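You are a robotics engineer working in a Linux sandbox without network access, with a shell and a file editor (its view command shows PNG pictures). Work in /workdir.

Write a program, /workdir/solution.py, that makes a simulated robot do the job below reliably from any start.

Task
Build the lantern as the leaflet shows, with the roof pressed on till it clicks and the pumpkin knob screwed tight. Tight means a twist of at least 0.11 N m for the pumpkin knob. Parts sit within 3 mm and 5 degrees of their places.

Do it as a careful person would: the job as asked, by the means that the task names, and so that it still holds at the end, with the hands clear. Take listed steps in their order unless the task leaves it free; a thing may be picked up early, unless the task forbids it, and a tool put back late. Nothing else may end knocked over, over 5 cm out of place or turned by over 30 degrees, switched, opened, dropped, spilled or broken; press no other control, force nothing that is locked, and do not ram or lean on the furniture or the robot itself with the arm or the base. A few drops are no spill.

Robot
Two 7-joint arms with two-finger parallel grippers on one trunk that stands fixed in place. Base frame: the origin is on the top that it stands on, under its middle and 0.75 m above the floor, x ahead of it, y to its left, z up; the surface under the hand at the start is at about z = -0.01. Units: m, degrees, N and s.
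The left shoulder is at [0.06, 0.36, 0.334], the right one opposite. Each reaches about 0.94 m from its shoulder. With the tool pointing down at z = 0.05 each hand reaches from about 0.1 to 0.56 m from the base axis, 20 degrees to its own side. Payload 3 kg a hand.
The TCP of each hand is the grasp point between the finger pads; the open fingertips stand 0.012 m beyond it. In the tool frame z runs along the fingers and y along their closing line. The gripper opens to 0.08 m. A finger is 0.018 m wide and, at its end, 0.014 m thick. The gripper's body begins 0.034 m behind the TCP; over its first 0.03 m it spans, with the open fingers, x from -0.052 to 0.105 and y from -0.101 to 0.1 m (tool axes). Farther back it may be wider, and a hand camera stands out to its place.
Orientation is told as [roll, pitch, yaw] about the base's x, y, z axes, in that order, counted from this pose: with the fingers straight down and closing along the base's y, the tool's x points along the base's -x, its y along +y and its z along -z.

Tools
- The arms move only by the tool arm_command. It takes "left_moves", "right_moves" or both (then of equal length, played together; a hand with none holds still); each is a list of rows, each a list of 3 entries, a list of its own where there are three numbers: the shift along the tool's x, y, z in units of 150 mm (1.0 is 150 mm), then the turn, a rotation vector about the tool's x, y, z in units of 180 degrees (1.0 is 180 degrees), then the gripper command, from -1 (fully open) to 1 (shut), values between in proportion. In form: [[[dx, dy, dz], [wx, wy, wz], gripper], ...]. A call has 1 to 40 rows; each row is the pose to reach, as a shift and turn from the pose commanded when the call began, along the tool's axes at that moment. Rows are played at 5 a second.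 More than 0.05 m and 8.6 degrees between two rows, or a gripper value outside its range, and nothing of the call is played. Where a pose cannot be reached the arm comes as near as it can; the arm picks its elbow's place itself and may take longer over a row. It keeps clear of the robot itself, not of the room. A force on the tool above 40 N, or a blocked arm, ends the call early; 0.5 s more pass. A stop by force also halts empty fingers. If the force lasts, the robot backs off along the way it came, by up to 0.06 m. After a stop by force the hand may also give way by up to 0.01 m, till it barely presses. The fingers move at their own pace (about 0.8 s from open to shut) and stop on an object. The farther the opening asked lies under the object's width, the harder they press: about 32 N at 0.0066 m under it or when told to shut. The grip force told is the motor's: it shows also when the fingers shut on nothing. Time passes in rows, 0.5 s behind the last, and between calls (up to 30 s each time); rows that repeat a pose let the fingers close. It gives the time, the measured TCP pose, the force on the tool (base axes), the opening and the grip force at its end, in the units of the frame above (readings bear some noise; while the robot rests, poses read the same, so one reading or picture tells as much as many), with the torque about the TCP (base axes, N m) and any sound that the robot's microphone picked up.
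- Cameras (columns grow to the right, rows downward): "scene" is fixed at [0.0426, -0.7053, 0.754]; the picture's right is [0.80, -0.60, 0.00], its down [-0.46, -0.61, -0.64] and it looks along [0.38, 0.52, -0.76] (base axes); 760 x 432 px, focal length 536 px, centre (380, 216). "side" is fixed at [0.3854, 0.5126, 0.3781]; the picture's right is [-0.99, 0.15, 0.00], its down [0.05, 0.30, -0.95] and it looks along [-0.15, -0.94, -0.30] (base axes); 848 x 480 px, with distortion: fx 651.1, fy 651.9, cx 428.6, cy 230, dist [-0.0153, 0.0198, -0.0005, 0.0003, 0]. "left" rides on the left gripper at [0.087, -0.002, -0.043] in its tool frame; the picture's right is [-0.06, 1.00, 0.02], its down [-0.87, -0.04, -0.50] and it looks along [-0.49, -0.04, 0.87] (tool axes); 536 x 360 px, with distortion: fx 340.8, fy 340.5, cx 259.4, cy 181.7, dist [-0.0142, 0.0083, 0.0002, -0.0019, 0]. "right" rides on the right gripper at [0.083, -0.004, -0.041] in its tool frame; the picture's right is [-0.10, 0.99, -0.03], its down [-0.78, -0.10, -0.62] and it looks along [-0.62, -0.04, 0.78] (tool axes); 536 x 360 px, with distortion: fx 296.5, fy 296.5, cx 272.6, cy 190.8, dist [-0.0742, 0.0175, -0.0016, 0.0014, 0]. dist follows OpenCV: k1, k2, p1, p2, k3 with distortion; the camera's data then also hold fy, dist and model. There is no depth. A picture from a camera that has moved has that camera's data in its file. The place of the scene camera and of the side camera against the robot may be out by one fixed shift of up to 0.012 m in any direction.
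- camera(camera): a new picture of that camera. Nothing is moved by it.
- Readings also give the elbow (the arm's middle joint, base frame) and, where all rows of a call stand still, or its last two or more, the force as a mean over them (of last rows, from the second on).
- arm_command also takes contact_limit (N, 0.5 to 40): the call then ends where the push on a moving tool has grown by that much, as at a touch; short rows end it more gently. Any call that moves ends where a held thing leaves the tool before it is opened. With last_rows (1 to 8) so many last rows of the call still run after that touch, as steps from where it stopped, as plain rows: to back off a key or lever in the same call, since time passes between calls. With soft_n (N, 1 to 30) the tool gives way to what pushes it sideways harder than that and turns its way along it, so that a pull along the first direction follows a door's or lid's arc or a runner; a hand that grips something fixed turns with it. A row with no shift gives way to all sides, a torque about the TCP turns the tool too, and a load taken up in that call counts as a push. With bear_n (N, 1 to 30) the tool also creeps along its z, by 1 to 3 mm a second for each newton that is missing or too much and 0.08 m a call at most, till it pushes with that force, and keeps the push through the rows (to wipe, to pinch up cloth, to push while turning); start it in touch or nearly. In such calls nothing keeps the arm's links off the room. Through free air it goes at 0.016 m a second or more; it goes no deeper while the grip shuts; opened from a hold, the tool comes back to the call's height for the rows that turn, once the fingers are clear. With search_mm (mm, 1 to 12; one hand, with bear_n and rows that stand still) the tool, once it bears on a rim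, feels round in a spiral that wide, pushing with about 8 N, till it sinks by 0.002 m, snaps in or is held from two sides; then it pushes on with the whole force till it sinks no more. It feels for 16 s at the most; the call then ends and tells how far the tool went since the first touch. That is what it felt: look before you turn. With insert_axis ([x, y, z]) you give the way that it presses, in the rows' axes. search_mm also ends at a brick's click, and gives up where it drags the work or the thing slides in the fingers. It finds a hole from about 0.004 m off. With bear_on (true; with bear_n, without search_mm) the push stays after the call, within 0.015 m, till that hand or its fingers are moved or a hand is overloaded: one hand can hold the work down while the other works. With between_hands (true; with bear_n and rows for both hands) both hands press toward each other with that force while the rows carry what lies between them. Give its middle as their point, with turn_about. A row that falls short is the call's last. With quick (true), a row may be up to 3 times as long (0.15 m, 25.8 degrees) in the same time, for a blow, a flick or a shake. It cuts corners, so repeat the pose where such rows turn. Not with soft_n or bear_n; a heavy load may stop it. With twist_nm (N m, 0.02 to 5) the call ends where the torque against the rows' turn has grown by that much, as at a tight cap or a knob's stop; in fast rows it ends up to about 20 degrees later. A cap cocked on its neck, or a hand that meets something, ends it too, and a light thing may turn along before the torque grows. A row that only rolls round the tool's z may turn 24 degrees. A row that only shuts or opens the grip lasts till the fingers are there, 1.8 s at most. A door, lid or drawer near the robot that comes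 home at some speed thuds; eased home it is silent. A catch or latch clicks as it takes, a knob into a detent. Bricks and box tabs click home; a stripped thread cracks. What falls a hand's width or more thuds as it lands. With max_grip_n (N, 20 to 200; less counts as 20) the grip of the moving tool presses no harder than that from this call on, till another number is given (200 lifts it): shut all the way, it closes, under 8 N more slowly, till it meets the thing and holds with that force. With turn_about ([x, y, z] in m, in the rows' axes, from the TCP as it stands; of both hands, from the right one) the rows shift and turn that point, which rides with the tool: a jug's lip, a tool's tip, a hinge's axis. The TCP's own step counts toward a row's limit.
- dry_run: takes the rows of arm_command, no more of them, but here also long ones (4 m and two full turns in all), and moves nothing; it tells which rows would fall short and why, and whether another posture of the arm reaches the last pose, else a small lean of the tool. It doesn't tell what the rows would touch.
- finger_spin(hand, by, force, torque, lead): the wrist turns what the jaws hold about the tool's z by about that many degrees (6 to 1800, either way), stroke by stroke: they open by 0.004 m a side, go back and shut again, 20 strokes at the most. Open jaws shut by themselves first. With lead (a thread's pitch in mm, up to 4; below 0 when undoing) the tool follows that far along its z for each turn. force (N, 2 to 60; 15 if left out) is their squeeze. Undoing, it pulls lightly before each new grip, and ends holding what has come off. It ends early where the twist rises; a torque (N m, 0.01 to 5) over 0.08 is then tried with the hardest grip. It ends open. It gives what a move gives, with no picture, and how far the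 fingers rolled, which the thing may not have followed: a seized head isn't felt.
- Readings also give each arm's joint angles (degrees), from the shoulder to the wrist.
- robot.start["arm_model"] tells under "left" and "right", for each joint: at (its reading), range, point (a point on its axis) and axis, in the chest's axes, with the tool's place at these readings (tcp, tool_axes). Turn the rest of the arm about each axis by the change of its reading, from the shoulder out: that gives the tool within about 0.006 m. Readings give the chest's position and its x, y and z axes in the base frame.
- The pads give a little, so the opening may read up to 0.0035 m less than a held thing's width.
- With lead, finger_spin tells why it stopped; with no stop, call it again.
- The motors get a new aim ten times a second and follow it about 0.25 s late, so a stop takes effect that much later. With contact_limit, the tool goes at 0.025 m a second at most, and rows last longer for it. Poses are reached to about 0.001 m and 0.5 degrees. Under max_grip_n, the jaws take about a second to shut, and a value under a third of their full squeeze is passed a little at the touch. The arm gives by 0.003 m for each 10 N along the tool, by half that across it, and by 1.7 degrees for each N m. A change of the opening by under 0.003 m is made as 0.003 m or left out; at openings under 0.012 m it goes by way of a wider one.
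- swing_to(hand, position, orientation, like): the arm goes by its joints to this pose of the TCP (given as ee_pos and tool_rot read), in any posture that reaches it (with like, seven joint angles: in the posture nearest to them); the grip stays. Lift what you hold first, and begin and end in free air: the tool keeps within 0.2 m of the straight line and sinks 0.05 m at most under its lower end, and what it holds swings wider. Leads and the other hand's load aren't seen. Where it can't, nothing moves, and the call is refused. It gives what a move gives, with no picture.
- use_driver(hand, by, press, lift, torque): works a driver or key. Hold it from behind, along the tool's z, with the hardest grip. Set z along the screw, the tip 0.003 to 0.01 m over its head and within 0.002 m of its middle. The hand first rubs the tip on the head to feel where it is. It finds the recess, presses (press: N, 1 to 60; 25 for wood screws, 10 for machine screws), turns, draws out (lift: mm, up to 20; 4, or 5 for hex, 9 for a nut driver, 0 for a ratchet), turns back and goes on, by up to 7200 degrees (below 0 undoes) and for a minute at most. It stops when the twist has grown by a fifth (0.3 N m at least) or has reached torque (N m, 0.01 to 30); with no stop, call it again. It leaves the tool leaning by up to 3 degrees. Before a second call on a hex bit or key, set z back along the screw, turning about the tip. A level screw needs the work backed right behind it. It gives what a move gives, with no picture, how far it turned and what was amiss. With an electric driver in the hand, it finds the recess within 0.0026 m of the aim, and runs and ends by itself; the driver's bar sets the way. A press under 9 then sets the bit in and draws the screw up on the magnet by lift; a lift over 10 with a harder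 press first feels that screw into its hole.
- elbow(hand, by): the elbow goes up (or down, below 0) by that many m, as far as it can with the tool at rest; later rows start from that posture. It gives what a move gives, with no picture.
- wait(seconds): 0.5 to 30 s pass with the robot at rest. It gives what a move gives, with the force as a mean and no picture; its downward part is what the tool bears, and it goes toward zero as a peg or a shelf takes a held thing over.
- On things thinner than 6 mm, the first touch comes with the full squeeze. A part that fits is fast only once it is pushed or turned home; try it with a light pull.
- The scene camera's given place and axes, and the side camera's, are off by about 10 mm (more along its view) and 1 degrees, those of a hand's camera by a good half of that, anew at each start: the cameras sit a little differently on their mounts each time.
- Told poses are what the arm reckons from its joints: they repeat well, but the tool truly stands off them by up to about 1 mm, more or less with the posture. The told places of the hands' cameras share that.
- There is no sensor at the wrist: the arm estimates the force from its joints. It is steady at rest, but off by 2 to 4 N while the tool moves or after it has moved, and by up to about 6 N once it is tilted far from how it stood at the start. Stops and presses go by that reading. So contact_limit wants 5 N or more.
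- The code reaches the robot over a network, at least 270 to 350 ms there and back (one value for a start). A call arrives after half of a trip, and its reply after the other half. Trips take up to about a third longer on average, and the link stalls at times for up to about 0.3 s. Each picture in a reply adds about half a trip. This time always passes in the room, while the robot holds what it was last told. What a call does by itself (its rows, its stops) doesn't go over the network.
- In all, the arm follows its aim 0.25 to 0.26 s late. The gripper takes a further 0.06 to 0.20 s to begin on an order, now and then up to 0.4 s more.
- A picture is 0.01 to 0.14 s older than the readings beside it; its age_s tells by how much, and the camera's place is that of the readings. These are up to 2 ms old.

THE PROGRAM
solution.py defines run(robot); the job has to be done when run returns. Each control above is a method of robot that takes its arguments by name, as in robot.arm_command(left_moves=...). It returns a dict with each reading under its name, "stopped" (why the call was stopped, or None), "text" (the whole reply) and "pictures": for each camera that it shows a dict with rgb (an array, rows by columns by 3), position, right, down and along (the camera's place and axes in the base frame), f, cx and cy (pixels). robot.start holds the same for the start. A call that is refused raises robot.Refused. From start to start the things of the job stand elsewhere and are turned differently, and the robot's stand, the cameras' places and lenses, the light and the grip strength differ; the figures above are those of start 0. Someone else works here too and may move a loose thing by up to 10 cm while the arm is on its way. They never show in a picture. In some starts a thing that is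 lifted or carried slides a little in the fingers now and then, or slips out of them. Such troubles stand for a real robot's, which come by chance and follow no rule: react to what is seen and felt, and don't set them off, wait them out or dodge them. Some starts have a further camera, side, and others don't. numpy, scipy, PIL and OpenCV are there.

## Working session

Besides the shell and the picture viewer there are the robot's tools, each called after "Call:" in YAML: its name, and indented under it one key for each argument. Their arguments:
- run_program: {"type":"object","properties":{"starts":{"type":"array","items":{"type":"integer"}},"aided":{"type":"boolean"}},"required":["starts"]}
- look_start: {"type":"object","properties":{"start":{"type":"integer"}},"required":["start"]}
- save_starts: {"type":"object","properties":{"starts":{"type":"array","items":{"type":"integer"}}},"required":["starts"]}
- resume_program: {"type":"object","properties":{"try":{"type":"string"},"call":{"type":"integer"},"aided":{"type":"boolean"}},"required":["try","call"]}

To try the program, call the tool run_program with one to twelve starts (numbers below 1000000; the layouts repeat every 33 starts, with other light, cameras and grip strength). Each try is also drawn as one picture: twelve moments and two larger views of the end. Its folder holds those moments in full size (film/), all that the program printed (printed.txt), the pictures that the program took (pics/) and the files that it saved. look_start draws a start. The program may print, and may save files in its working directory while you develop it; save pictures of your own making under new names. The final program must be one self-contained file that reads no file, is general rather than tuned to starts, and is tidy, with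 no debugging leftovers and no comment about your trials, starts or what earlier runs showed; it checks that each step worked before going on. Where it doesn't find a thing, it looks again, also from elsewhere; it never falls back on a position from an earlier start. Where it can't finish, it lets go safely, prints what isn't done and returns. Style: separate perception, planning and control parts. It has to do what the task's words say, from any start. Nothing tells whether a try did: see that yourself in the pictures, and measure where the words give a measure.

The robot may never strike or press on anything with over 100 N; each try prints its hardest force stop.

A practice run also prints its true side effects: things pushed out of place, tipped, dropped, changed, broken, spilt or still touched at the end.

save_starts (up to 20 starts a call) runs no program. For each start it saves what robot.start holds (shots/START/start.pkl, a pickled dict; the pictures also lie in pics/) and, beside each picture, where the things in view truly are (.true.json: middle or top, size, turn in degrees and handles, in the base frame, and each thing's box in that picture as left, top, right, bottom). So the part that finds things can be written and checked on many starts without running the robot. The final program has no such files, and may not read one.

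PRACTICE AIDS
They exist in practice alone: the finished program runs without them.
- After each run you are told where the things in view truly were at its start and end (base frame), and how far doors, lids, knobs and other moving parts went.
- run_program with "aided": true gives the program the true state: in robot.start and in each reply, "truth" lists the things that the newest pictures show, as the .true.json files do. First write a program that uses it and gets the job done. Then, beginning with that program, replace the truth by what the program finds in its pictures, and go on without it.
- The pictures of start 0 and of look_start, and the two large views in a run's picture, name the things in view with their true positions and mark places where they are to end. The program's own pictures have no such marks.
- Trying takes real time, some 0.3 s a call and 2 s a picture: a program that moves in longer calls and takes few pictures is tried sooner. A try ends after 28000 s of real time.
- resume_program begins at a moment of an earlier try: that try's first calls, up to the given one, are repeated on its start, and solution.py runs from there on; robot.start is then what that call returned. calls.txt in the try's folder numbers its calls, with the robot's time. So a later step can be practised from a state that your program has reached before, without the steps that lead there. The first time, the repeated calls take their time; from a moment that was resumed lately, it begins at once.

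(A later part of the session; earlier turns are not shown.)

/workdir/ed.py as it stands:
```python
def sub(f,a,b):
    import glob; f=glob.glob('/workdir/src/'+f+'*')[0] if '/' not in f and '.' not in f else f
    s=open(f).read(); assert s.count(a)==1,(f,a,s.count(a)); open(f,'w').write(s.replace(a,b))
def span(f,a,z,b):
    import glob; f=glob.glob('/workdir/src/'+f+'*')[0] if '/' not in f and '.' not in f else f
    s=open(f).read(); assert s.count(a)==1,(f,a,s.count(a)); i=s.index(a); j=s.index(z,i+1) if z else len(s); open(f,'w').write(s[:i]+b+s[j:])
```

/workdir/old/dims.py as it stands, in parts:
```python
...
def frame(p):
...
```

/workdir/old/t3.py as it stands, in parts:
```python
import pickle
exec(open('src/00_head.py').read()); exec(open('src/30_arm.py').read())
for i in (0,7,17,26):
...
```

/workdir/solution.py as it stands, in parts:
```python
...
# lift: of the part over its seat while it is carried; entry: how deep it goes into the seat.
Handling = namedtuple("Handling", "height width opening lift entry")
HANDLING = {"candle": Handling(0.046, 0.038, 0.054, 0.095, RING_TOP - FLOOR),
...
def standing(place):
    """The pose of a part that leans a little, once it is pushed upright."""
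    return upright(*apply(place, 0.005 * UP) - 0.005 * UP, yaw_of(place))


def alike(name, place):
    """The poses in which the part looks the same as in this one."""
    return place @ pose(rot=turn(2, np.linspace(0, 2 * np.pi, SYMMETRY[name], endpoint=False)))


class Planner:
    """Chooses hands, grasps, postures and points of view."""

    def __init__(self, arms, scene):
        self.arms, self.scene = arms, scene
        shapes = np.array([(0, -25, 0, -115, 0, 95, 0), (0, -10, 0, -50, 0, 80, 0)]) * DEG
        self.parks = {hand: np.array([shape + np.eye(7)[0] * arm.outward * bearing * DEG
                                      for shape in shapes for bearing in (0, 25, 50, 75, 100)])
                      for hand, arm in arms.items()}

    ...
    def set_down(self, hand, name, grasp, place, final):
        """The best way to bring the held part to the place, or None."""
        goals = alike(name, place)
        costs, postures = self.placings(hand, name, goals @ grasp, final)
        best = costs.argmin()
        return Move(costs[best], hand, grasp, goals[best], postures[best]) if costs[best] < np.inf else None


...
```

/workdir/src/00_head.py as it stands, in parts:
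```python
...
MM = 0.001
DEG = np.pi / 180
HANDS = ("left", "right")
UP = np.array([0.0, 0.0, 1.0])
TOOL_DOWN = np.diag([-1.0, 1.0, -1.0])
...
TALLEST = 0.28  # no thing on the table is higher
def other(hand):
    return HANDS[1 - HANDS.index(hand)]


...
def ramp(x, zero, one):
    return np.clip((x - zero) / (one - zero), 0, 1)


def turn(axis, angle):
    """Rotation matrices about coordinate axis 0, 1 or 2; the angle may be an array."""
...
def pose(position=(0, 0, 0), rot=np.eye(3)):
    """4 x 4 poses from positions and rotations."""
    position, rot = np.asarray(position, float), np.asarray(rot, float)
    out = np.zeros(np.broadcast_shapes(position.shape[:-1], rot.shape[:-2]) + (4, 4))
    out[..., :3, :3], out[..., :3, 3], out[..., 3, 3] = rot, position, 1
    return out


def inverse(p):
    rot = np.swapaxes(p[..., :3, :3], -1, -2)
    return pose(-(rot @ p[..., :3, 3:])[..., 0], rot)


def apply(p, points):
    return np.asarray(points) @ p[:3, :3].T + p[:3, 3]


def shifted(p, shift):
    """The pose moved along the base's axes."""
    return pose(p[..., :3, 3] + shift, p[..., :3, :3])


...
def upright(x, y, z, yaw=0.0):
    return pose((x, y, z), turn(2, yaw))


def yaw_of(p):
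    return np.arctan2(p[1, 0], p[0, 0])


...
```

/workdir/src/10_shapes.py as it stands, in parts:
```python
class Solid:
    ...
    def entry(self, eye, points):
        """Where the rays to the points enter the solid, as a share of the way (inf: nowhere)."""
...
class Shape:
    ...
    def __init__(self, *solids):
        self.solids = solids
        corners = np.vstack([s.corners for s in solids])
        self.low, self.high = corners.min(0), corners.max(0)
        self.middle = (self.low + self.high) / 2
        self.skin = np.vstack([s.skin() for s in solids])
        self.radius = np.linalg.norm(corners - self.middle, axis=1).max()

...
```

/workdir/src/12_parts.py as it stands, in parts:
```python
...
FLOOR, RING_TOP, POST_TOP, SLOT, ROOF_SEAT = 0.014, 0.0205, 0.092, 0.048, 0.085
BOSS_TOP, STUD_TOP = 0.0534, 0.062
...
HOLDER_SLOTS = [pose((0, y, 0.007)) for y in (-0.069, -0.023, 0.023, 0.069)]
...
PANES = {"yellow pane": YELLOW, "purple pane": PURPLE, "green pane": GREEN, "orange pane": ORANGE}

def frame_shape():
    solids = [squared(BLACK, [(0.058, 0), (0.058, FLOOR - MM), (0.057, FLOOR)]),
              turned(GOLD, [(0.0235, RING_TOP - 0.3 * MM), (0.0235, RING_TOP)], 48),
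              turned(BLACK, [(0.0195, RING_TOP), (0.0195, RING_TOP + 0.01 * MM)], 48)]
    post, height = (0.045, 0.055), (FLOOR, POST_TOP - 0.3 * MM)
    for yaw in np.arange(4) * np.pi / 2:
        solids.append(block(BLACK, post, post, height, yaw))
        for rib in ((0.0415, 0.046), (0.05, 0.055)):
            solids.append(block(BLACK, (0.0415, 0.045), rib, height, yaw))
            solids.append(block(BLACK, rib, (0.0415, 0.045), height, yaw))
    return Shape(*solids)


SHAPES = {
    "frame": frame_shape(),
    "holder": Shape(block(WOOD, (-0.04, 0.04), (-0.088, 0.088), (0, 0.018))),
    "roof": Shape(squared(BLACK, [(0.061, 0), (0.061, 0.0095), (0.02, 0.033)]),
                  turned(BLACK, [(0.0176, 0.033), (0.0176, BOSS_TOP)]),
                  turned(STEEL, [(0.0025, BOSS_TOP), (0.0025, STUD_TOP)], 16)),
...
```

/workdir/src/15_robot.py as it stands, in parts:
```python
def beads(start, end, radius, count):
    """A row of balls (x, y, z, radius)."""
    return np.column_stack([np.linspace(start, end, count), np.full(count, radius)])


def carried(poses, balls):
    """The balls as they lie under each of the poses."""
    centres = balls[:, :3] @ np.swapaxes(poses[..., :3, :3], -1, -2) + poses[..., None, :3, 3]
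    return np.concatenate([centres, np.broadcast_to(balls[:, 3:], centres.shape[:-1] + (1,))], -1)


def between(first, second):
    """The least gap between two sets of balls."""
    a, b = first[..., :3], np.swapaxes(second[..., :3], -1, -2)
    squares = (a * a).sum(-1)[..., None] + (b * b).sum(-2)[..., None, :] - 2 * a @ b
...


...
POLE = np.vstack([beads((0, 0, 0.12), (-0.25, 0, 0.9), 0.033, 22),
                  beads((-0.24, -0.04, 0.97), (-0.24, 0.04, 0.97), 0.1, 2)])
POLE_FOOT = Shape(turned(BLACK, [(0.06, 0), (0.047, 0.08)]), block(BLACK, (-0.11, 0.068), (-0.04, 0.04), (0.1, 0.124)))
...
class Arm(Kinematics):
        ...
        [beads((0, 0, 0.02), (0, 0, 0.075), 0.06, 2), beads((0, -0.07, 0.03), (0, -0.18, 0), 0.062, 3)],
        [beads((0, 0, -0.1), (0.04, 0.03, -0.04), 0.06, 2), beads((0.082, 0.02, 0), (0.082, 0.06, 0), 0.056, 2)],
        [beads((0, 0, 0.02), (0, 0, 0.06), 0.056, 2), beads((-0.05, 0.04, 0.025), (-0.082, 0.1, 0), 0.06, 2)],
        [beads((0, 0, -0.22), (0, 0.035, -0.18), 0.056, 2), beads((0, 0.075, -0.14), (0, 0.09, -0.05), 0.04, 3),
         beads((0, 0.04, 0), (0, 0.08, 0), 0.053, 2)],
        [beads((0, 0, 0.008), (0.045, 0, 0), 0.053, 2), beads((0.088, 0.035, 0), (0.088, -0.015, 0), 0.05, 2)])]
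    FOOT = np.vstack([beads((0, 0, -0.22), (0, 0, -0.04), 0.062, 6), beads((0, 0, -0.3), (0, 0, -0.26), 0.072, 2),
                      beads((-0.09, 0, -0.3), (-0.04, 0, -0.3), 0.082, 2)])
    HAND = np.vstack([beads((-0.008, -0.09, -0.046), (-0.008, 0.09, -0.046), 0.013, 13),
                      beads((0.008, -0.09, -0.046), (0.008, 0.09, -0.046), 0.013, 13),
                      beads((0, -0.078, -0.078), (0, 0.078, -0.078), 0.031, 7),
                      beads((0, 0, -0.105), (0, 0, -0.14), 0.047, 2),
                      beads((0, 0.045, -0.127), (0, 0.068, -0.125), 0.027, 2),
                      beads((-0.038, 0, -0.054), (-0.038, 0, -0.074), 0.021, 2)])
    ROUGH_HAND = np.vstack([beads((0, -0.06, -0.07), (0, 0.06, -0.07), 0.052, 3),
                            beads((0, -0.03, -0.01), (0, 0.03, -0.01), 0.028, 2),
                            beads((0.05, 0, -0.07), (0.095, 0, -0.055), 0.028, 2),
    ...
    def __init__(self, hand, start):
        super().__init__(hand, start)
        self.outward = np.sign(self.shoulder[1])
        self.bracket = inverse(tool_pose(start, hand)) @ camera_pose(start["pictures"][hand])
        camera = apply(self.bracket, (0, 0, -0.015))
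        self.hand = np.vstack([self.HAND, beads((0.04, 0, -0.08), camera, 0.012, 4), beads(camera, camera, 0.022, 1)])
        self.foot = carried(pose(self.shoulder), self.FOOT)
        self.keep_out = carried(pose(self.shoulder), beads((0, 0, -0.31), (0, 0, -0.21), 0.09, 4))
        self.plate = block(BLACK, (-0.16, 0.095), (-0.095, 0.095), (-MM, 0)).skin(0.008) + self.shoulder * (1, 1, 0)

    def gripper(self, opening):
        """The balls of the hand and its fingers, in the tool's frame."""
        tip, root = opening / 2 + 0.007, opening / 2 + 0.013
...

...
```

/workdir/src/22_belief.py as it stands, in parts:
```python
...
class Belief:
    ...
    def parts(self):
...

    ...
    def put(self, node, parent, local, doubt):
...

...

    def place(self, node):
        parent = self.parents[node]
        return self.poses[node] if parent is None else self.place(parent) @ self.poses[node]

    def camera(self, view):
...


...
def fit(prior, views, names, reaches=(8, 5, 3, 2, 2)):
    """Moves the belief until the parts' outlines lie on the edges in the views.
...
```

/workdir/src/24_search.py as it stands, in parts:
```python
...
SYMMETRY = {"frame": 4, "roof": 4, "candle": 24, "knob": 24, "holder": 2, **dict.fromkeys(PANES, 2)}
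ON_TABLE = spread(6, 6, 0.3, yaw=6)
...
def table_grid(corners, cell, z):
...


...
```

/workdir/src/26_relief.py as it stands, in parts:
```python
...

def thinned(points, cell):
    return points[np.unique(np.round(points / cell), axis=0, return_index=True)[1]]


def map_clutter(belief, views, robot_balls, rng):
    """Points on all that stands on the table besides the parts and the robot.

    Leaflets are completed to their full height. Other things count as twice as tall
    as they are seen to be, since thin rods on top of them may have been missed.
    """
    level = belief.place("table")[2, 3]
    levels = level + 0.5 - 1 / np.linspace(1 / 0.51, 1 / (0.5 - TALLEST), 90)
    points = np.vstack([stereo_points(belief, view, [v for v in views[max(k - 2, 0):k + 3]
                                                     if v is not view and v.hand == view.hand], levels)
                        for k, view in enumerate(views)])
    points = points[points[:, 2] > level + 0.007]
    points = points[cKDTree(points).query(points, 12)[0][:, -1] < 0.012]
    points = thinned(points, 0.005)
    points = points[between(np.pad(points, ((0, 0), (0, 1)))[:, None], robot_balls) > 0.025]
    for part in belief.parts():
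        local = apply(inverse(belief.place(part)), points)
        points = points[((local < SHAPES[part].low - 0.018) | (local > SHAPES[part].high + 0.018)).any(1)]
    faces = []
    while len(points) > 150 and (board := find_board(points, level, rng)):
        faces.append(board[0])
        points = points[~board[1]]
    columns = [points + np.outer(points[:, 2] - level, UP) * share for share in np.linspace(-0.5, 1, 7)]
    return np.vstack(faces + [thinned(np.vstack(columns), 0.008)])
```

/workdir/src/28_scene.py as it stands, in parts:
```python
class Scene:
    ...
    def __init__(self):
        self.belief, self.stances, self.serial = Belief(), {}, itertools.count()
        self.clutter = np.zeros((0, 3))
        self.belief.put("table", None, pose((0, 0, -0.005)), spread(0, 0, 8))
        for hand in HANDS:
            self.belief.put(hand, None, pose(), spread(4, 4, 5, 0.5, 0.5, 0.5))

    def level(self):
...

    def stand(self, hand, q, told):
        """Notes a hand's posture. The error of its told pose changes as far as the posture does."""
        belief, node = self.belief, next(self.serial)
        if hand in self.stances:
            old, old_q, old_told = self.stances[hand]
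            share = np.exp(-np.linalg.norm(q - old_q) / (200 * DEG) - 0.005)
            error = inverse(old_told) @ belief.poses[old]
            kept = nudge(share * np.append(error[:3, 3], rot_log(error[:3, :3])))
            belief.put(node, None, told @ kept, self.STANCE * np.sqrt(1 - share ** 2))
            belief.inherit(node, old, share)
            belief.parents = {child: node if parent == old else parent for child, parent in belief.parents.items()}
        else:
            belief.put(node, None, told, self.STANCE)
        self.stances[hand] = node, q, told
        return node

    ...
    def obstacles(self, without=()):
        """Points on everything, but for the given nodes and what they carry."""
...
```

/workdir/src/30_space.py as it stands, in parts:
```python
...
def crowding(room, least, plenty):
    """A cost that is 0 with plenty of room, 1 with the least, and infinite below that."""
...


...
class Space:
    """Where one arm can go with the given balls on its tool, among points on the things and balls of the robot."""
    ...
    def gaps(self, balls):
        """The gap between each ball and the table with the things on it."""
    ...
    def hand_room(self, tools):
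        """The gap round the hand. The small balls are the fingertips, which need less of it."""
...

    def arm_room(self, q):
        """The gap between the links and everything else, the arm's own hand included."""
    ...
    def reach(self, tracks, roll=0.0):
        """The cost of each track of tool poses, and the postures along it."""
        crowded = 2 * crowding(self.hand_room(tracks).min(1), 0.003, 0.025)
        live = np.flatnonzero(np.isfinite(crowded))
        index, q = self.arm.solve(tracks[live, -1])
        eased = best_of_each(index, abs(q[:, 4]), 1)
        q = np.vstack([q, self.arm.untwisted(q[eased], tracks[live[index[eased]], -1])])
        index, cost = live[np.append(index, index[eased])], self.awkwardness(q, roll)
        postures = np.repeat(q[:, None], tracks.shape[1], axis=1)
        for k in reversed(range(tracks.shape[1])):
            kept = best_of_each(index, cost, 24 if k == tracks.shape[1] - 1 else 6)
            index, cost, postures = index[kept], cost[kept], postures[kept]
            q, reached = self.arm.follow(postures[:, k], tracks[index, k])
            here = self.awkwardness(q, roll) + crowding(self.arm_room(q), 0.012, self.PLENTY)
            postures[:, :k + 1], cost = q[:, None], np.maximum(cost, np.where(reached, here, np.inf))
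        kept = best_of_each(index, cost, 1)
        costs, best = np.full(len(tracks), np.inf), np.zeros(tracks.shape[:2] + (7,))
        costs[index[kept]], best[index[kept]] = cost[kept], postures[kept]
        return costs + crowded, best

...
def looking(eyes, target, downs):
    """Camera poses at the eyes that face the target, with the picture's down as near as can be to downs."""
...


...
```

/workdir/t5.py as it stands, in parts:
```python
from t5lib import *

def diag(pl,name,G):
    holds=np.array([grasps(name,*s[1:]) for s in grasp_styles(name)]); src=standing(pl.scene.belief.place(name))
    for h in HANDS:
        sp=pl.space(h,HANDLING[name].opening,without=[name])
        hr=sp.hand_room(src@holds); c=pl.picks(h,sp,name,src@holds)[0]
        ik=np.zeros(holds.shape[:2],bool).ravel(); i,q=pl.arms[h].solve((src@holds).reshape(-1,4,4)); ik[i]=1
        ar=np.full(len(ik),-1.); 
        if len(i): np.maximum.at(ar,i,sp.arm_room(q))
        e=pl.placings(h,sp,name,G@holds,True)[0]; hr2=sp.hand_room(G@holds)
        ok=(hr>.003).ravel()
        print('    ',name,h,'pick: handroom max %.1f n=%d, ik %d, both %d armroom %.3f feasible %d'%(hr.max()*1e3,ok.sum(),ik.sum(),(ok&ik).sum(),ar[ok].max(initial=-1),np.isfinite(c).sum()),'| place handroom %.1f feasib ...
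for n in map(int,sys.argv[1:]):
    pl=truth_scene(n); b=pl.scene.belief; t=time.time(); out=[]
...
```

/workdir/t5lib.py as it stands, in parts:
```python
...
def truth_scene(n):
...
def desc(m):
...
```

```bash
cd /workdir && cat > src/32_planner.py <<'E'
# height: of the grip on the part; width: of the part there; opening: of the fingers round it;
# lift: of the part over its seat when it arrives; entry: how deep it goes into the seat.
Handling = namedtuple("Handling", "height width opening lift entry")
HANDLING = {"candle": Handling(0.046, 0.038, 0.054, 0.11, RING_TOP - FLOOR),
            "roof": Handling(0.047, 0.035, 0.052, 0.05, POST_TOP - ROOF_SEAT),
            "knob": Handling(0.013, 0.03, 0.044, 0.045, STUD_TOP - BOSS_TOP),
            **dict.fromkeys(PANES, Handling(0.065, 0.003, 0.02, 0.11, POST_TOP - FLOOR))}
APPROACH, NEAR, HOP = 0.085, 0.03, 0.015

# A hand holds the named part with the grasp and brings it to the place; the postures start with a hover.
Move = namedtuple("Move", "cost hand name grasp place postures")


def cheapest(moves):
    return min(moves, key=lambda move: move.cost, default=None)


def price(move, most=np.inf):
    return most if move is None else min(move.cost, most)


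def grasps(name):
    """The ways to hold a part, plainest first: their costs, and tool poses all round it in its frame."""
    if name in PANES:
        tilts, rolls, shifts, depths = (0, 10, 20, 30, 45), (0,), (0, 15, 28), (0, 6)
    elif name == "knob":
        tilts, rolls, shifts, depths = (0, 10, 18, 24, 28, 36, 44, 52), (0, 8), (0, 4), (3.5, 8)
    elif name == "candle":
        tilts, rolls, shifts, depths = (0, 15, 25, 35, 45, 60), (0,), (0,), (0, 6)
    else:
        tilts, rolls, shifts, depths = (0, 10, 20), (0,), (0,), (0, 2.5)
    both_ways = (np.unique(np.outer(values, (-1, 1))) for values in (tilts, rolls, shifts))
    tilt, roll, shift, depth = np.array(list(itertools.product(*both_ways, depths))).T
    costs = 0.3 * (tilt != 0) + (tilt / 40) ** 2 + abs(roll) / 15 + np.sqrt(abs(shift) / 30) + (depth - depths[0]) / 8
    holds = (pose(np.outer(shift, (MM, 0, 0)) + HANDLING[name].height * UP, turn(0, roll * DEG) @ turn(1, tilt * DEG))
             @ pose(np.outer(depth, MM * UP), TOOL_DOWN))
    turns = pose(rot=turn(2, np.linspace(0, 2 * np.pi, 2 if name in PANES else 24, endpoint=False)))
    return np.sort(costs), turns @ holds[np.argsort(costs), None]


def batches(costs, size):
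    """Slices of growing length through rising costs, each with its least cost."""
    start = 0
    while start < len(costs):
        yield costs[start], slice(start, start + size)
        start, size = start + size, 2 * size


def standing(place):
    """The pose of a part that leans a little, once it is pushed upright."""
    return upright(*apply(place, 0.005 * UP) - 0.005 * UP, yaw_of(place))


def alike(name, place):
    """The poses in which the part looks the same as in this one."""
    return place @ pose(rot=turn(2, np.linspace(0, 2 * np.pi, SYMMETRY[name], endpoint=False)))


def backed(tool, distance):
    return tool @ pose(-distance * UP)


class Planner:
    """Chooses hands, grasps, postures and points of view."""

    def __init__(self, arms, scene):
        self.arms, self.scene = arms, scene
        self.refused = {hand: [] for hand in HANDS}
        shapes = np.array([(0, -25, 0, -115, 0, 95, 0), (0, -10, 0, -50, 0, 80, 0)]) * DEG
        self.parks = {hand: np.array([shape + np.eye(7)[0] * arm.outward * bearing * DEG
                                      for shape in shapes for bearing in (0, 25, 50, 75, 100)])
                      for hand, arm in arms.items()}

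    def space(self, hand, opening, other_q=None, without=()):
        """The room for one arm and its load; with no posture given, the other arm is expected to make way."""
        arm, neighbour, scene = self.arms[hand], self.arms[other(hand)], self.scene
        fixed, own = [POLE, neighbour.foot, neighbour.keep_out], [arm.gripper(opening)]
        if other_q is not None:
            fixed.append(neighbour.balls(other_q).reshape(-1, 4) + (0, 0, 0, 0.01))
        held = scene.held(hand)
        if held and held not in without:
            own.append(carried(inverse(scene.grasp(held)), SHAPES[held].balls))
        points = np.vstack([scene.obstacles([held, *without]), POLE_FOOT.skin, arm.plate, neighbour.plate])
        return Space(arm, np.vstack(own), points, scene.level() if len(scene.clutter) else TALLEST, np.vstack(fixed))

    def room_between(self, hand, postures, other_postures):
        """The gap between a run of postures of the hand's arm and each of the other arm's postures."""
        balls = self.arms[hand].balls(postures)
        return np.stack([between(balls, rest).min(-1) for rest in self.arms[other(hand)].balls(other_postures)], -1)

    def resting_postures(self, hand, q, other_postures):
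        """The postures in which the arm is out of the other's way, best first."""
        parks = self.parks[hand]
        costs = (3 * crowding(self.room_between(other(hand), other_postures, parks), 0.02, 0.15)
                 + 0.3 * np.linalg.norm(parks - q, axis=1))
        return parks[np.argsort(costs)[:np.isfinite(costs).sum()]]

    def _reach(self, hand, space, track, roll=0.0):
        tracks = np.stack(track, -3)
        flat = tracks.reshape((-1,) + tracks.shape[-3:])
        costs, postures = space.reach(flat, roll)
        live = np.isfinite(costs)
        costs[live] += crowding(self.room_between(hand, postures[live], self.parks[other(hand)]).max(-1), 0.025, 0.07)
        for tool in self.refused[hand]:
            costs += 8 * ramp(np.linalg.norm((flat[:, -1] - tool) * (1, 1, 1, 15), axis=(1, 2)), 0.5, 0)
        return costs.reshape(tracks.shape[:-3]), postures.reshape(tracks.shape[:-2] + (7,))

    def _picks(self, hand, space, name, source, holds):
        tools = source @ holds
        costs, postures = self._reach(hand, space, [backed(tools, APPROACH), backed(tools, NEAR),
                                                    shifted(tools, HOP * UP), tools])
        live = np.isfinite(costs) & (tools[..., 2, 2] > -0.999) & (name not in PANES)
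        for distance in (NEAR, APPROACH):
            swept = carried(shifted(source, HOP * UP - distance * tools[live, :3, 2]), SHAPES[name].balls)
            costs[live] += crowding(space.gaps(swept).min(-1), -0.003, 0.005)
        return costs, postures

    def _placings(self, hand, space, name, tools, final):
        screwed = final and name == "knob"
        track = [shifted(tools, share * HANDLING[name].lift * UP) for share in (1, 0.4, 0)]
        costs, postures = self._reach(hand, space, track, screwed * 70 * DEG)
        if final and name in ("roof", "knob"):
            square = (tools[..., 2, 2] < -np.cos(7 * DEG))
            costs += np.where(square, 0, np.inf if screwed else 4)
        return costs, postures

    def transfer(self, name, source, goal, final=True):
        """The best way to take the part at the source and set it down at the goal; either may be left out."""
        best, (style_costs, styles) = None, grasps(name)
        spaces = {hand: self.space(hand, HANDLING[name].opening, without=[name]) for hand in HANDS}
        if name == "knob" and final and goal is not None:
            style_costs, styles = style_costs[:1], styles[:1]
        for (least, batch), (hand, space) in itertools.product(batches(style_costs, 1), spaces.items()):
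            if least > price(best):
                break
            holds = styles[batch]
            costs, postures = np.zeros(holds.shape[:2]), np.zeros(holds.shape[:2])
            if source is not None:
                costs, postures = self._picks(hand, space, name, source, holds)
            live = np.isfinite(costs).any(1)
            if goal is not None and live.any():
                ends = self._placings(hand, space, name, goal @ holds[live], final)[0]
                costs[live] += np.tile(ends.reshape(len(ends), SYMMETRY[name], -1).min(1), SYMMETRY[name])
            costs += style_costs[batch, None]
            k = np.unravel_index(costs.argmin(), costs.shape)
            if costs[k] < price(best):
                best = Move(costs[k], hand, name, holds[k], goal, postures[k])
        return best

    def free_spots(self, name, count):
        """Places where the part could stand clear of everything and is easy to reach."""
        spots = table_grid([(0.1, -0.75), (0.46, 0.3)], 0.01, self.scene.level()).reshape(-1, 3)
        points = np.vstack([self.scene.obstacles([name]), POLE_FOOT.skin] + [arm.plate for arm in self.arms.values()])
        room = cKDTree(points[:, :2]).query(spots[:, :2])[0] - np.linalg.norm(SHAPES[name].skin[:, :2], axis=1).max()
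        reaches = np.array([np.linalg.norm((spots - arm.shoulder)[:, :2], axis=1) for arm in self.arms.values()])
        cost = crowding(room, 0.01, 0.07) + crowding(reaches.min(0), 0.2, 0.34) + ramp(reaches.max(0), 0.68, 0.79)
        chosen = []
        while len(chosen) < count and np.isfinite(cost).any():
            chosen.append(spots[cost.argmin()])
            cost[np.linalg.norm(spots - chosen[-1], axis=1) < 0.07] = np.inf
        return [pose(spot) for spot in chosen]

    def relay(self, name):
        """The best way to bring the part to a free spot from which it can be fitted."""
        source, seat = standing(self.scene.belief.place(name)), self.scene.seat(name)
        onward = [(price(self.transfer(name, spot, seat)), spot) for spot in self.free_spots(name, 8)]
        best, pick = None, price(self.transfer(name, source, None))
        for cost, spot in sorted(onward, key=lambda entry: entry[0]):
            if cost + pick + 1 < price(best):
                move = self.transfer(name, source, spot, False)
                if cost + price(move) < price(best):
                    best = move._replace(cost=cost + move.cost)
        return best

    def trouble(self, name):
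        """How hard it is to get the part to its seat. Only a pane cannot be set down on the way."""
        source, seat = standing(self.scene.belief.place(name)), self.scene.seat(name)
        ends = [(source, seat)] if name in PANES else [(source, None), (None, seat)]
        return sum(price(self.transfer(name, *pair), 20) * (1 + (pair[0] is None)) for pair in ends)

    def _drag(self, handle, shift):
        source, (style_costs, holds) = standing(self.scene.belief.place(handle)), grasps(handle)
        tools, moves = source @ holds[:15], []
        for hand in HANDS:
            track = [backed(tools, APPROACH), shifted(backed(tools, APPROACH), shift), shifted(tools, shift), tools]
            costs, postures = self._reach(hand, self.space(hand, HANDLING[handle].opening, without=[handle]), track)
            costs += style_costs[:15, None]
            moves += [Move(costs[k], hand, handle, holds[k], shifted(source, shift), postures[k])
                      for k in zip(*np.nonzero(costs < np.inf))]
        return moves

    def _shifts(self, carrier):
        """Shifts that keep the frame or the holder near its place and clear of other things."""
        place = self.scene.belief.place(carrier)
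        homeward = (self.scene.homes[carrier] - place[:3, 3]) * (1, 1, 0)
        if carrier == "holder":
            shifts = np.outer((-0.04, -0.025, 0.025, 0.04), place[:3, 1])
        else:
            shifts = homeward + turn(2, np.arange(8) * np.pi / 4) @ (0.036, 0, 0)
        around = np.vstack([self.scene.obstacles([carrier]), POLE_FOOT.skin] + [a.plate for a in self.arms.values()])
        tree, skin = cKDTree(around[:, :2]), apply(place, SHAPES[carrier].balls[:, :3])
        least = min(tree.query(skin[:, :2])[0].min(), 0.012)
        return [shift for shift in shifts if np.linalg.norm(shift - homeward) < 0.043
                and all(tree.query((skin + share * shift)[:, :2])[0].min() >= least for share in (0.5, 1))]

    def shove(self, name):
        """A short drag of the frame or the holder, by a part in it, that makes the part much easier to fit."""
        belief, options = self.scene.belief, []
        now = self.trouble(name)
        for carrier in ("holder", "frame") * (now > (5 if name in PANES else 9)):
            if belief.children(carrier):
                start = belief.poses[carrier]
                for shift in self._shifts(carrier):
                    belief.poses[carrier] = shifted(start, shift)
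                    options.append((self.trouble(name), carrier, shift))
                belief.poses[carrier] = start
        for trouble, carrier, shift in sorted(options, key=lambda option: option[0]):
            if trouble < now - 2:
                handles = ["roof"] if "roof" in belief.children(carrier) else belief.children(carrier)
                move = cheapest(move for handle in handles for move in self._drag(handle, shift))
                if price(move) < now - 1:
                    return move
        return None

    def set_down(self, hand, name, place, final):
        """The best way to bring the held part to the place, or None."""
        goals, grasp = alike(name, place), self.scene.grasp(name)
        space = self.space(hand, HANDLING[name].width + 0.01, without=[name])
        costs, postures = self._placings(hand, space, name, goals @ grasp, final)
        k = costs.argmin()
        return Move(costs[k], hand, name, grasp, goals[k], postures[k]) if costs[k] < np.inf else None

    def viewpoints(self, hand, q, other_postures, targets, distance, wish):
        """Postures from which the hand's camera sees the target points, best first.

        The wish gives a cost to each direction from the targets to the camera.
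        """
        arm, middle = self.arms[hand], targets.mean(0)
        space = self.space(hand, 0.08, other_postures)
        bearing, rise, far = np.array(list(itertools.product(
            np.arange(0, 360, 20) * DEG, np.array([14, 27, 42, 58, 75]) * DEG, (1, 1.3, 1.75)))).T
        outward = (turn(2, bearing) @ turn(1, -rise))[:, :, 0]
        eyes = middle + distance * far[:, None] * outward
        rays = targets[:, None] + np.linspace(0.05, 0.9, 16)[:, None] * (eyes[:, None] - targets)[:, :, None]
        rays = np.pad(rays, ((0, 0),) * 3 + ((0, 1),))
        neighbour = self.arms[other(hand)]
        bodies = np.vstack([neighbour.foot, neighbour.balls(other_postures[-1], neighbour.hand)])
        hidden = (between(rays, bodies) < 0.003) | (space.gaps(rays[:, :, 7:]).min(-1) < 0.007)
        merits = np.repeat(wish(outward) + 5 * hidden.mean(1) + 1.5 * (far - 1), 6)
        rolls = pose(rot=turn(2, np.arange(6) * np.pi / 3))
        tools = (looking(eyes, middle, -UP)[:, None] @ rolls @ inverse(arm.bracket)).reshape(-1, 4, 4)
        merits += crowding(space.hand_room(tools), 0.02, space.PLENTY)
        order, found = np.argsort(merits)[:np.isfinite(merits).sum()], []
        for least, batch in batches(merits[order], 40):
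            if sum(cost < least + 1 for cost, _ in found) >= 4:
                break
            costs, postures = space.reach(tools[order[batch], None])
            costs += merits[order[batch]] + 0.12 * np.linalg.norm(postures[:, 0] - q, axis=1)
            costs += crowding(space.arm_room(postures[:, 0]), 0.025, space.PLENTY)
            found += [entry for entry in zip(costs, postures[:, 0]) if entry[0] < np.inf]
        return [posture for _, posture in sorted(found, key=lambda entry: entry[0])[:6]]


E
python3 - <<'E'
from ed import *
sub('10','''        self.radius = np''','''        self.balls = np.insert(thinned(self.skin, 0.012), 3, 0.01, axis=1)
        self.radius = np''')
span('26','def thinned','def map_clutter','')
open('src/00_head.py','a').write('''def thinned(points, cell):
    return points[np.unique(np.round(points / cell), axis=0, return_index=True)[1]]


''')
sub('12','''

def frame_shape''','''
# Where each part belongs, in the order of the work: (the part that takes it, its pose there).
SEATS = {"candle": ("frame", pose(FLOOR * UP)),
         **{name: ("frame", pose(rot=turn(2, -k * np.pi / 2)) @ pose((0, SLOT, FLOOR))) for k, name in enumerate(PANES)},
         "roof": ("frame", pose(ROOF_SEAT * UP)), "knob": ("roof", pose(BOSS_TOP * UP))}


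def frame_shape''')
sub('15','beads(camera, camera, 0.022, 1)','beads(camera, camera, 0.023, 1)')
sub('15','''        self.keep_out = carried(pose(self.shoulder), beads((0, 0, -0.31), (0, 0, -0.21), 0.09, 4))''','''        self.keep_out = carried(pose(self.shoulder), self.KEEP_OUT)''')
sub('15','''    HAND = np''','''    KEEP_OUT = np.array([(0.005, 0, -0.21, 0.092), (0.005, 0, -0.29, 0.083)])  # the robot lets no hand in here
    HAND = np''')
sub('22','''    def place(self, node):''','''    def children(self, node):
        return [part for part in self.parts() if self.parents[part] == node]

    def place(self, node):''')
sub('30','''        crowded = 2 * crowding(self.hand_room(tracks).min(1), 0.003, 0.025)
        live = np.flatnonzero(np.isfinite(crowded))
''','''        room = self.hand_room(tracks[:, -1])
        room[room > 0] = self.hand_room(tracks[room > 0]).min(1)
        crowded = 2 * crowding(room, 0.002, 0.025)
        live = np.flatnonzero(np.isfinite(crowded))
''')
sub('28','''        self.clutter = np.zeros((0, 3))
''','''        self.clutter, self.homes = np.zeros((0, 3)), {}
''')
sub('28','''    def stand(self''','''    def seat(self, name):
        return self.belief.place(SEATS[name][0]) @ SEATS[name][1]

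    def held(self, hand):
        """The part in this hand, if any."""
        holds = hand in self.stances and self.belief.parents.get("grip") == self.stances[hand][0]
        return self.belief.children("grip")[0] if holds else None

    def grasp(self, name):
        """The tool's pose in the frame of the part that it holds."""
        return inverse(self.belief.poses["grip"] @ self.belief.poses[name])

    def stand(self''')
sub('t5lib.py','''    P=[]
''','''    pp=np.array([b.poses[k][:3,3] for k in PANES]); b.put('holder','table',upright(*pp.mean(0)[:2],0,yaw_of(b.poses['green pane'])),ON_TABLE)
    for k in PANES:
        l=inverse(b.poses['holder'])@b.poses[k]; b.put(k,'holder',min(HOLDER_SLOTS,key=lambda s:abs(s[1,3]-l[1,3])),ON_TABLE)
    sc.homes={k:b.place(k)[:3,3] for k in('frame','holder')}
    P=[]
''')
open('t5.py','w').write('''from t5lib import *
for n in map(int,sys.argv[1:]):
    pl=truth_scene(n); sc=pl.scene; b=sc.belief; t=time.time(); out=[]
    for name in SEATS:
        o=''; m=pl.shove(name)
        if m:
            c=b.parents[m.name]; s=m.place[:3,3]-b.place(m.name)[:3,3]; b.poses[c]=shifted(b.poses[c],s); o+='SHOVE %s by %s %s %s; '%(c,m.name,(s[:2]/MM).round(),desc(m))
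        m=pl.transfer(name,b.place(name),sc.seat(name))
        if price(m)>4 and name not in PANES:
            r=pl.relay(name)
            if price(r)+1<price(m): o+=desc(r)+'>>'; b.put(name,None,r.place,ON_TABLE); m=pl.transfer(name,b.place(name),sc.seat(name))
        out.append(o+(desc(m) if m else 'NONE')); b.put(name,*SEATS[name],ON_TABLE)
    print(n,'%.0fs'%(time.time()-t),' | '.join(out),flush=True)
''')
sub('32','''        for carrier in ("holder", "frame") * (now > (5 if name in PANES else 9)):
''','''        if now < (5 if name in PANES else 9):
            return None
        for carrier in ("holder", "frame"):
''')
E
./p5 $(seq 0 32)
```

```text
0 28s L4.9 t-35 q46 | L1.6 | L1.6 | L0.6 | L0.5 | L5.0 t20 | L2.1
1 73s R0.7 | R3.0 t10 q-42 | R2.0 | R2.5 t10 q-36 | R3.1 t-30 q46 | R1.4 t-20>>R0.7 | SHOVE frame by roof [-25. -25.] R0.6 t-20; R3.9 t-10 q48>>R1.5
2 7s L0.0 | L1.6 | L1.6 | L0.6 | L0.6 | L0.0 | L0.6
3 13s L1.2 t-15 | L1.7 | L2.0 t-10 | SHOVE holder by orange pane [25.  2.] L2.9 t-10 s-15; L1.9 | L3.1 t-10 | L0.0 | L0.6
4 53s L1.1 | L1.6 | L1.7 | L1.0 q-51 | L0.6 | R0.8 t10>>L0.3 | NONE
5 9s L0.0 | L1.6 | L1.6 | L0.7 | L0.5 | L0.5 | L0.7
6 29s R6.1 t-35 q80>>L0.0 | R2.3 t10 | R4.1 t20 q33 | R2.7 t10 | R3.0 t10 q69 | L0.0 | R7.0 t43 r-8 s-9 q47>>L0.6
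7 34s L1.5 | L1.6 | L1.6 | L0.7 | L0.5 | L4.6 t20 | R6.1 t-18 q130>>L0.6
8 25s L0.1 | L1.6 | L1.6 | L0.5 | L0.5 | L0.4 t10>>L0.0 | L0.7
9 14s L0.1 | L1.7 | R1.6 | L1.7 | L0.5 | L0.1 | R1.4
10 20s NONE | L1.6 | L1.6 | L1.2 s-15 | L0.5 | L0.3 | L1.8 t-10>>L0.6
11 15s L0.0 | R1.7 | L0.6 | L1.6 | L1.2 t10 | L0.0 | L2.1 t-18>>L0.6
12 12s L0.0 | L4.5 t-20 s-28 | L2.4 t-20 | L5.1 t20 s-30 q-49 | R3.0 t-30 q54 | L0.0 | L1.9
13 21s L0.5 | L1.7 | L1.9 | R2.3 t-20 | R1.2 s-15 | L0.0 | L3.6 t-18>>L0.6
14 24s L0.3 | L2.1 t-10 | L1.8 | L1.7 | NONE | L0.3 | L1.0
15 47s R2.4 t45 q44>>L0.0 | L1.6 | L1.6 | L1.6 | L0.5 | R1.3 t-20>>L0.0 | L2.5 t-10>>L0.6
16 43s L3.9 t-25 | L1.6 | L0.6 | L3.6 t-20 s15 | R5.3 t30 s-18 | L0.6 t-10>>L0.0 | NONE
17 17s R3.6 t-25 | R3.5 t-30 | R3.4 t-30 | R3.4 t20 | R2.2 t-30 | R1.4 | R2.1
18 9s L0.0 | R2.6 t-20 | L1.6 | L1.1 | L1.1 | L0.4 | L0.7
19 14s L0.0 | L2.2 t-20 | L2.0 | L1.2 t-10 | L1.4 t-20 | L0.0 | R6.8 t-10 r-8 q132>>L0.6
20 55s L0.5 | L1.6 | L1.6 | L0.6 | L5.4 t-30 s15 | R4.2 t20>>L3.1 q-119 | NONE
21 7s L0.0 | R1.6 | R0.6 | R1.6 | R0.5 | L0.0 | L0.8
22 19s L0.4 | L1.6 | L1.6 | L0.5 | L0.5 | L0.2 | L2.5 t-10>>L0.6
23 66s R3.1 t45>>L1.2 t-15 | L2.4 t10 | L1.8 q35 | L1.7 t-10 q34 | R2.1 t10 | SHOVE frame by purple pane [ 0. 36.] L0.5; R1.6 t-20>>L1.1 q32 | R2.3 t18>>L0.9
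24 26s L2.3 t-25>>L0.0 | L1.6 | L1.9 | L1.6 | L0.5 | L0.6 | R3.5 t36>>L0.6
25 20s L1.0 | R2.6 t-20 | R3.3 t-30 | L1.5 | R1.3 t10 | L0.0 | L4.2 t-24 r8>>L0.6
26 10s L0.0 | L4.1 t10 s15 | L2.2 t10 | L2.6 t-20 | L1.4 t-20 | L0.1 | L0.6
27 15s L0.1 | L1.6 | L1.6 | L0.6 | L1.3 | L0.3 | L2.4 t-18>>L0.6
28 19s L1.5 t-15 | L1.6 | L1.6 | L0.6 | L0.5 | R1.9 q-38 | L4.6 t-18>>L0.6
29 29s L1.2 t-15 | L1.8 | SHOVE frame by candle [ 0. 36.] L1.9; L2.1 t-10 s-15 | L2.3 s15 | L0.5 | L0.0 | L2.5 t-18>>L0.6
30 14s L3.9 t-35>>L0.0 | L2.2 t10 | R1.7 | R1.7 t10 s-15 | L1.0 t10 | L0.0 | R1.6
31 22s L0.0 | L2.6 t-10 s15 | L1.6 | L0.6 | SHOVE holder by orange pane [-7. 39.] R4.6 t-10 s15 q-131; L2.6 t-10 s15 | L0.3 | L3.1 t-10>>L0.6
32 19s L1.2 t-15 | L1.6 | L1.6 | L0.5 | L0.5 | R2.2 q36 | L3.1 t10>>L0.6
```

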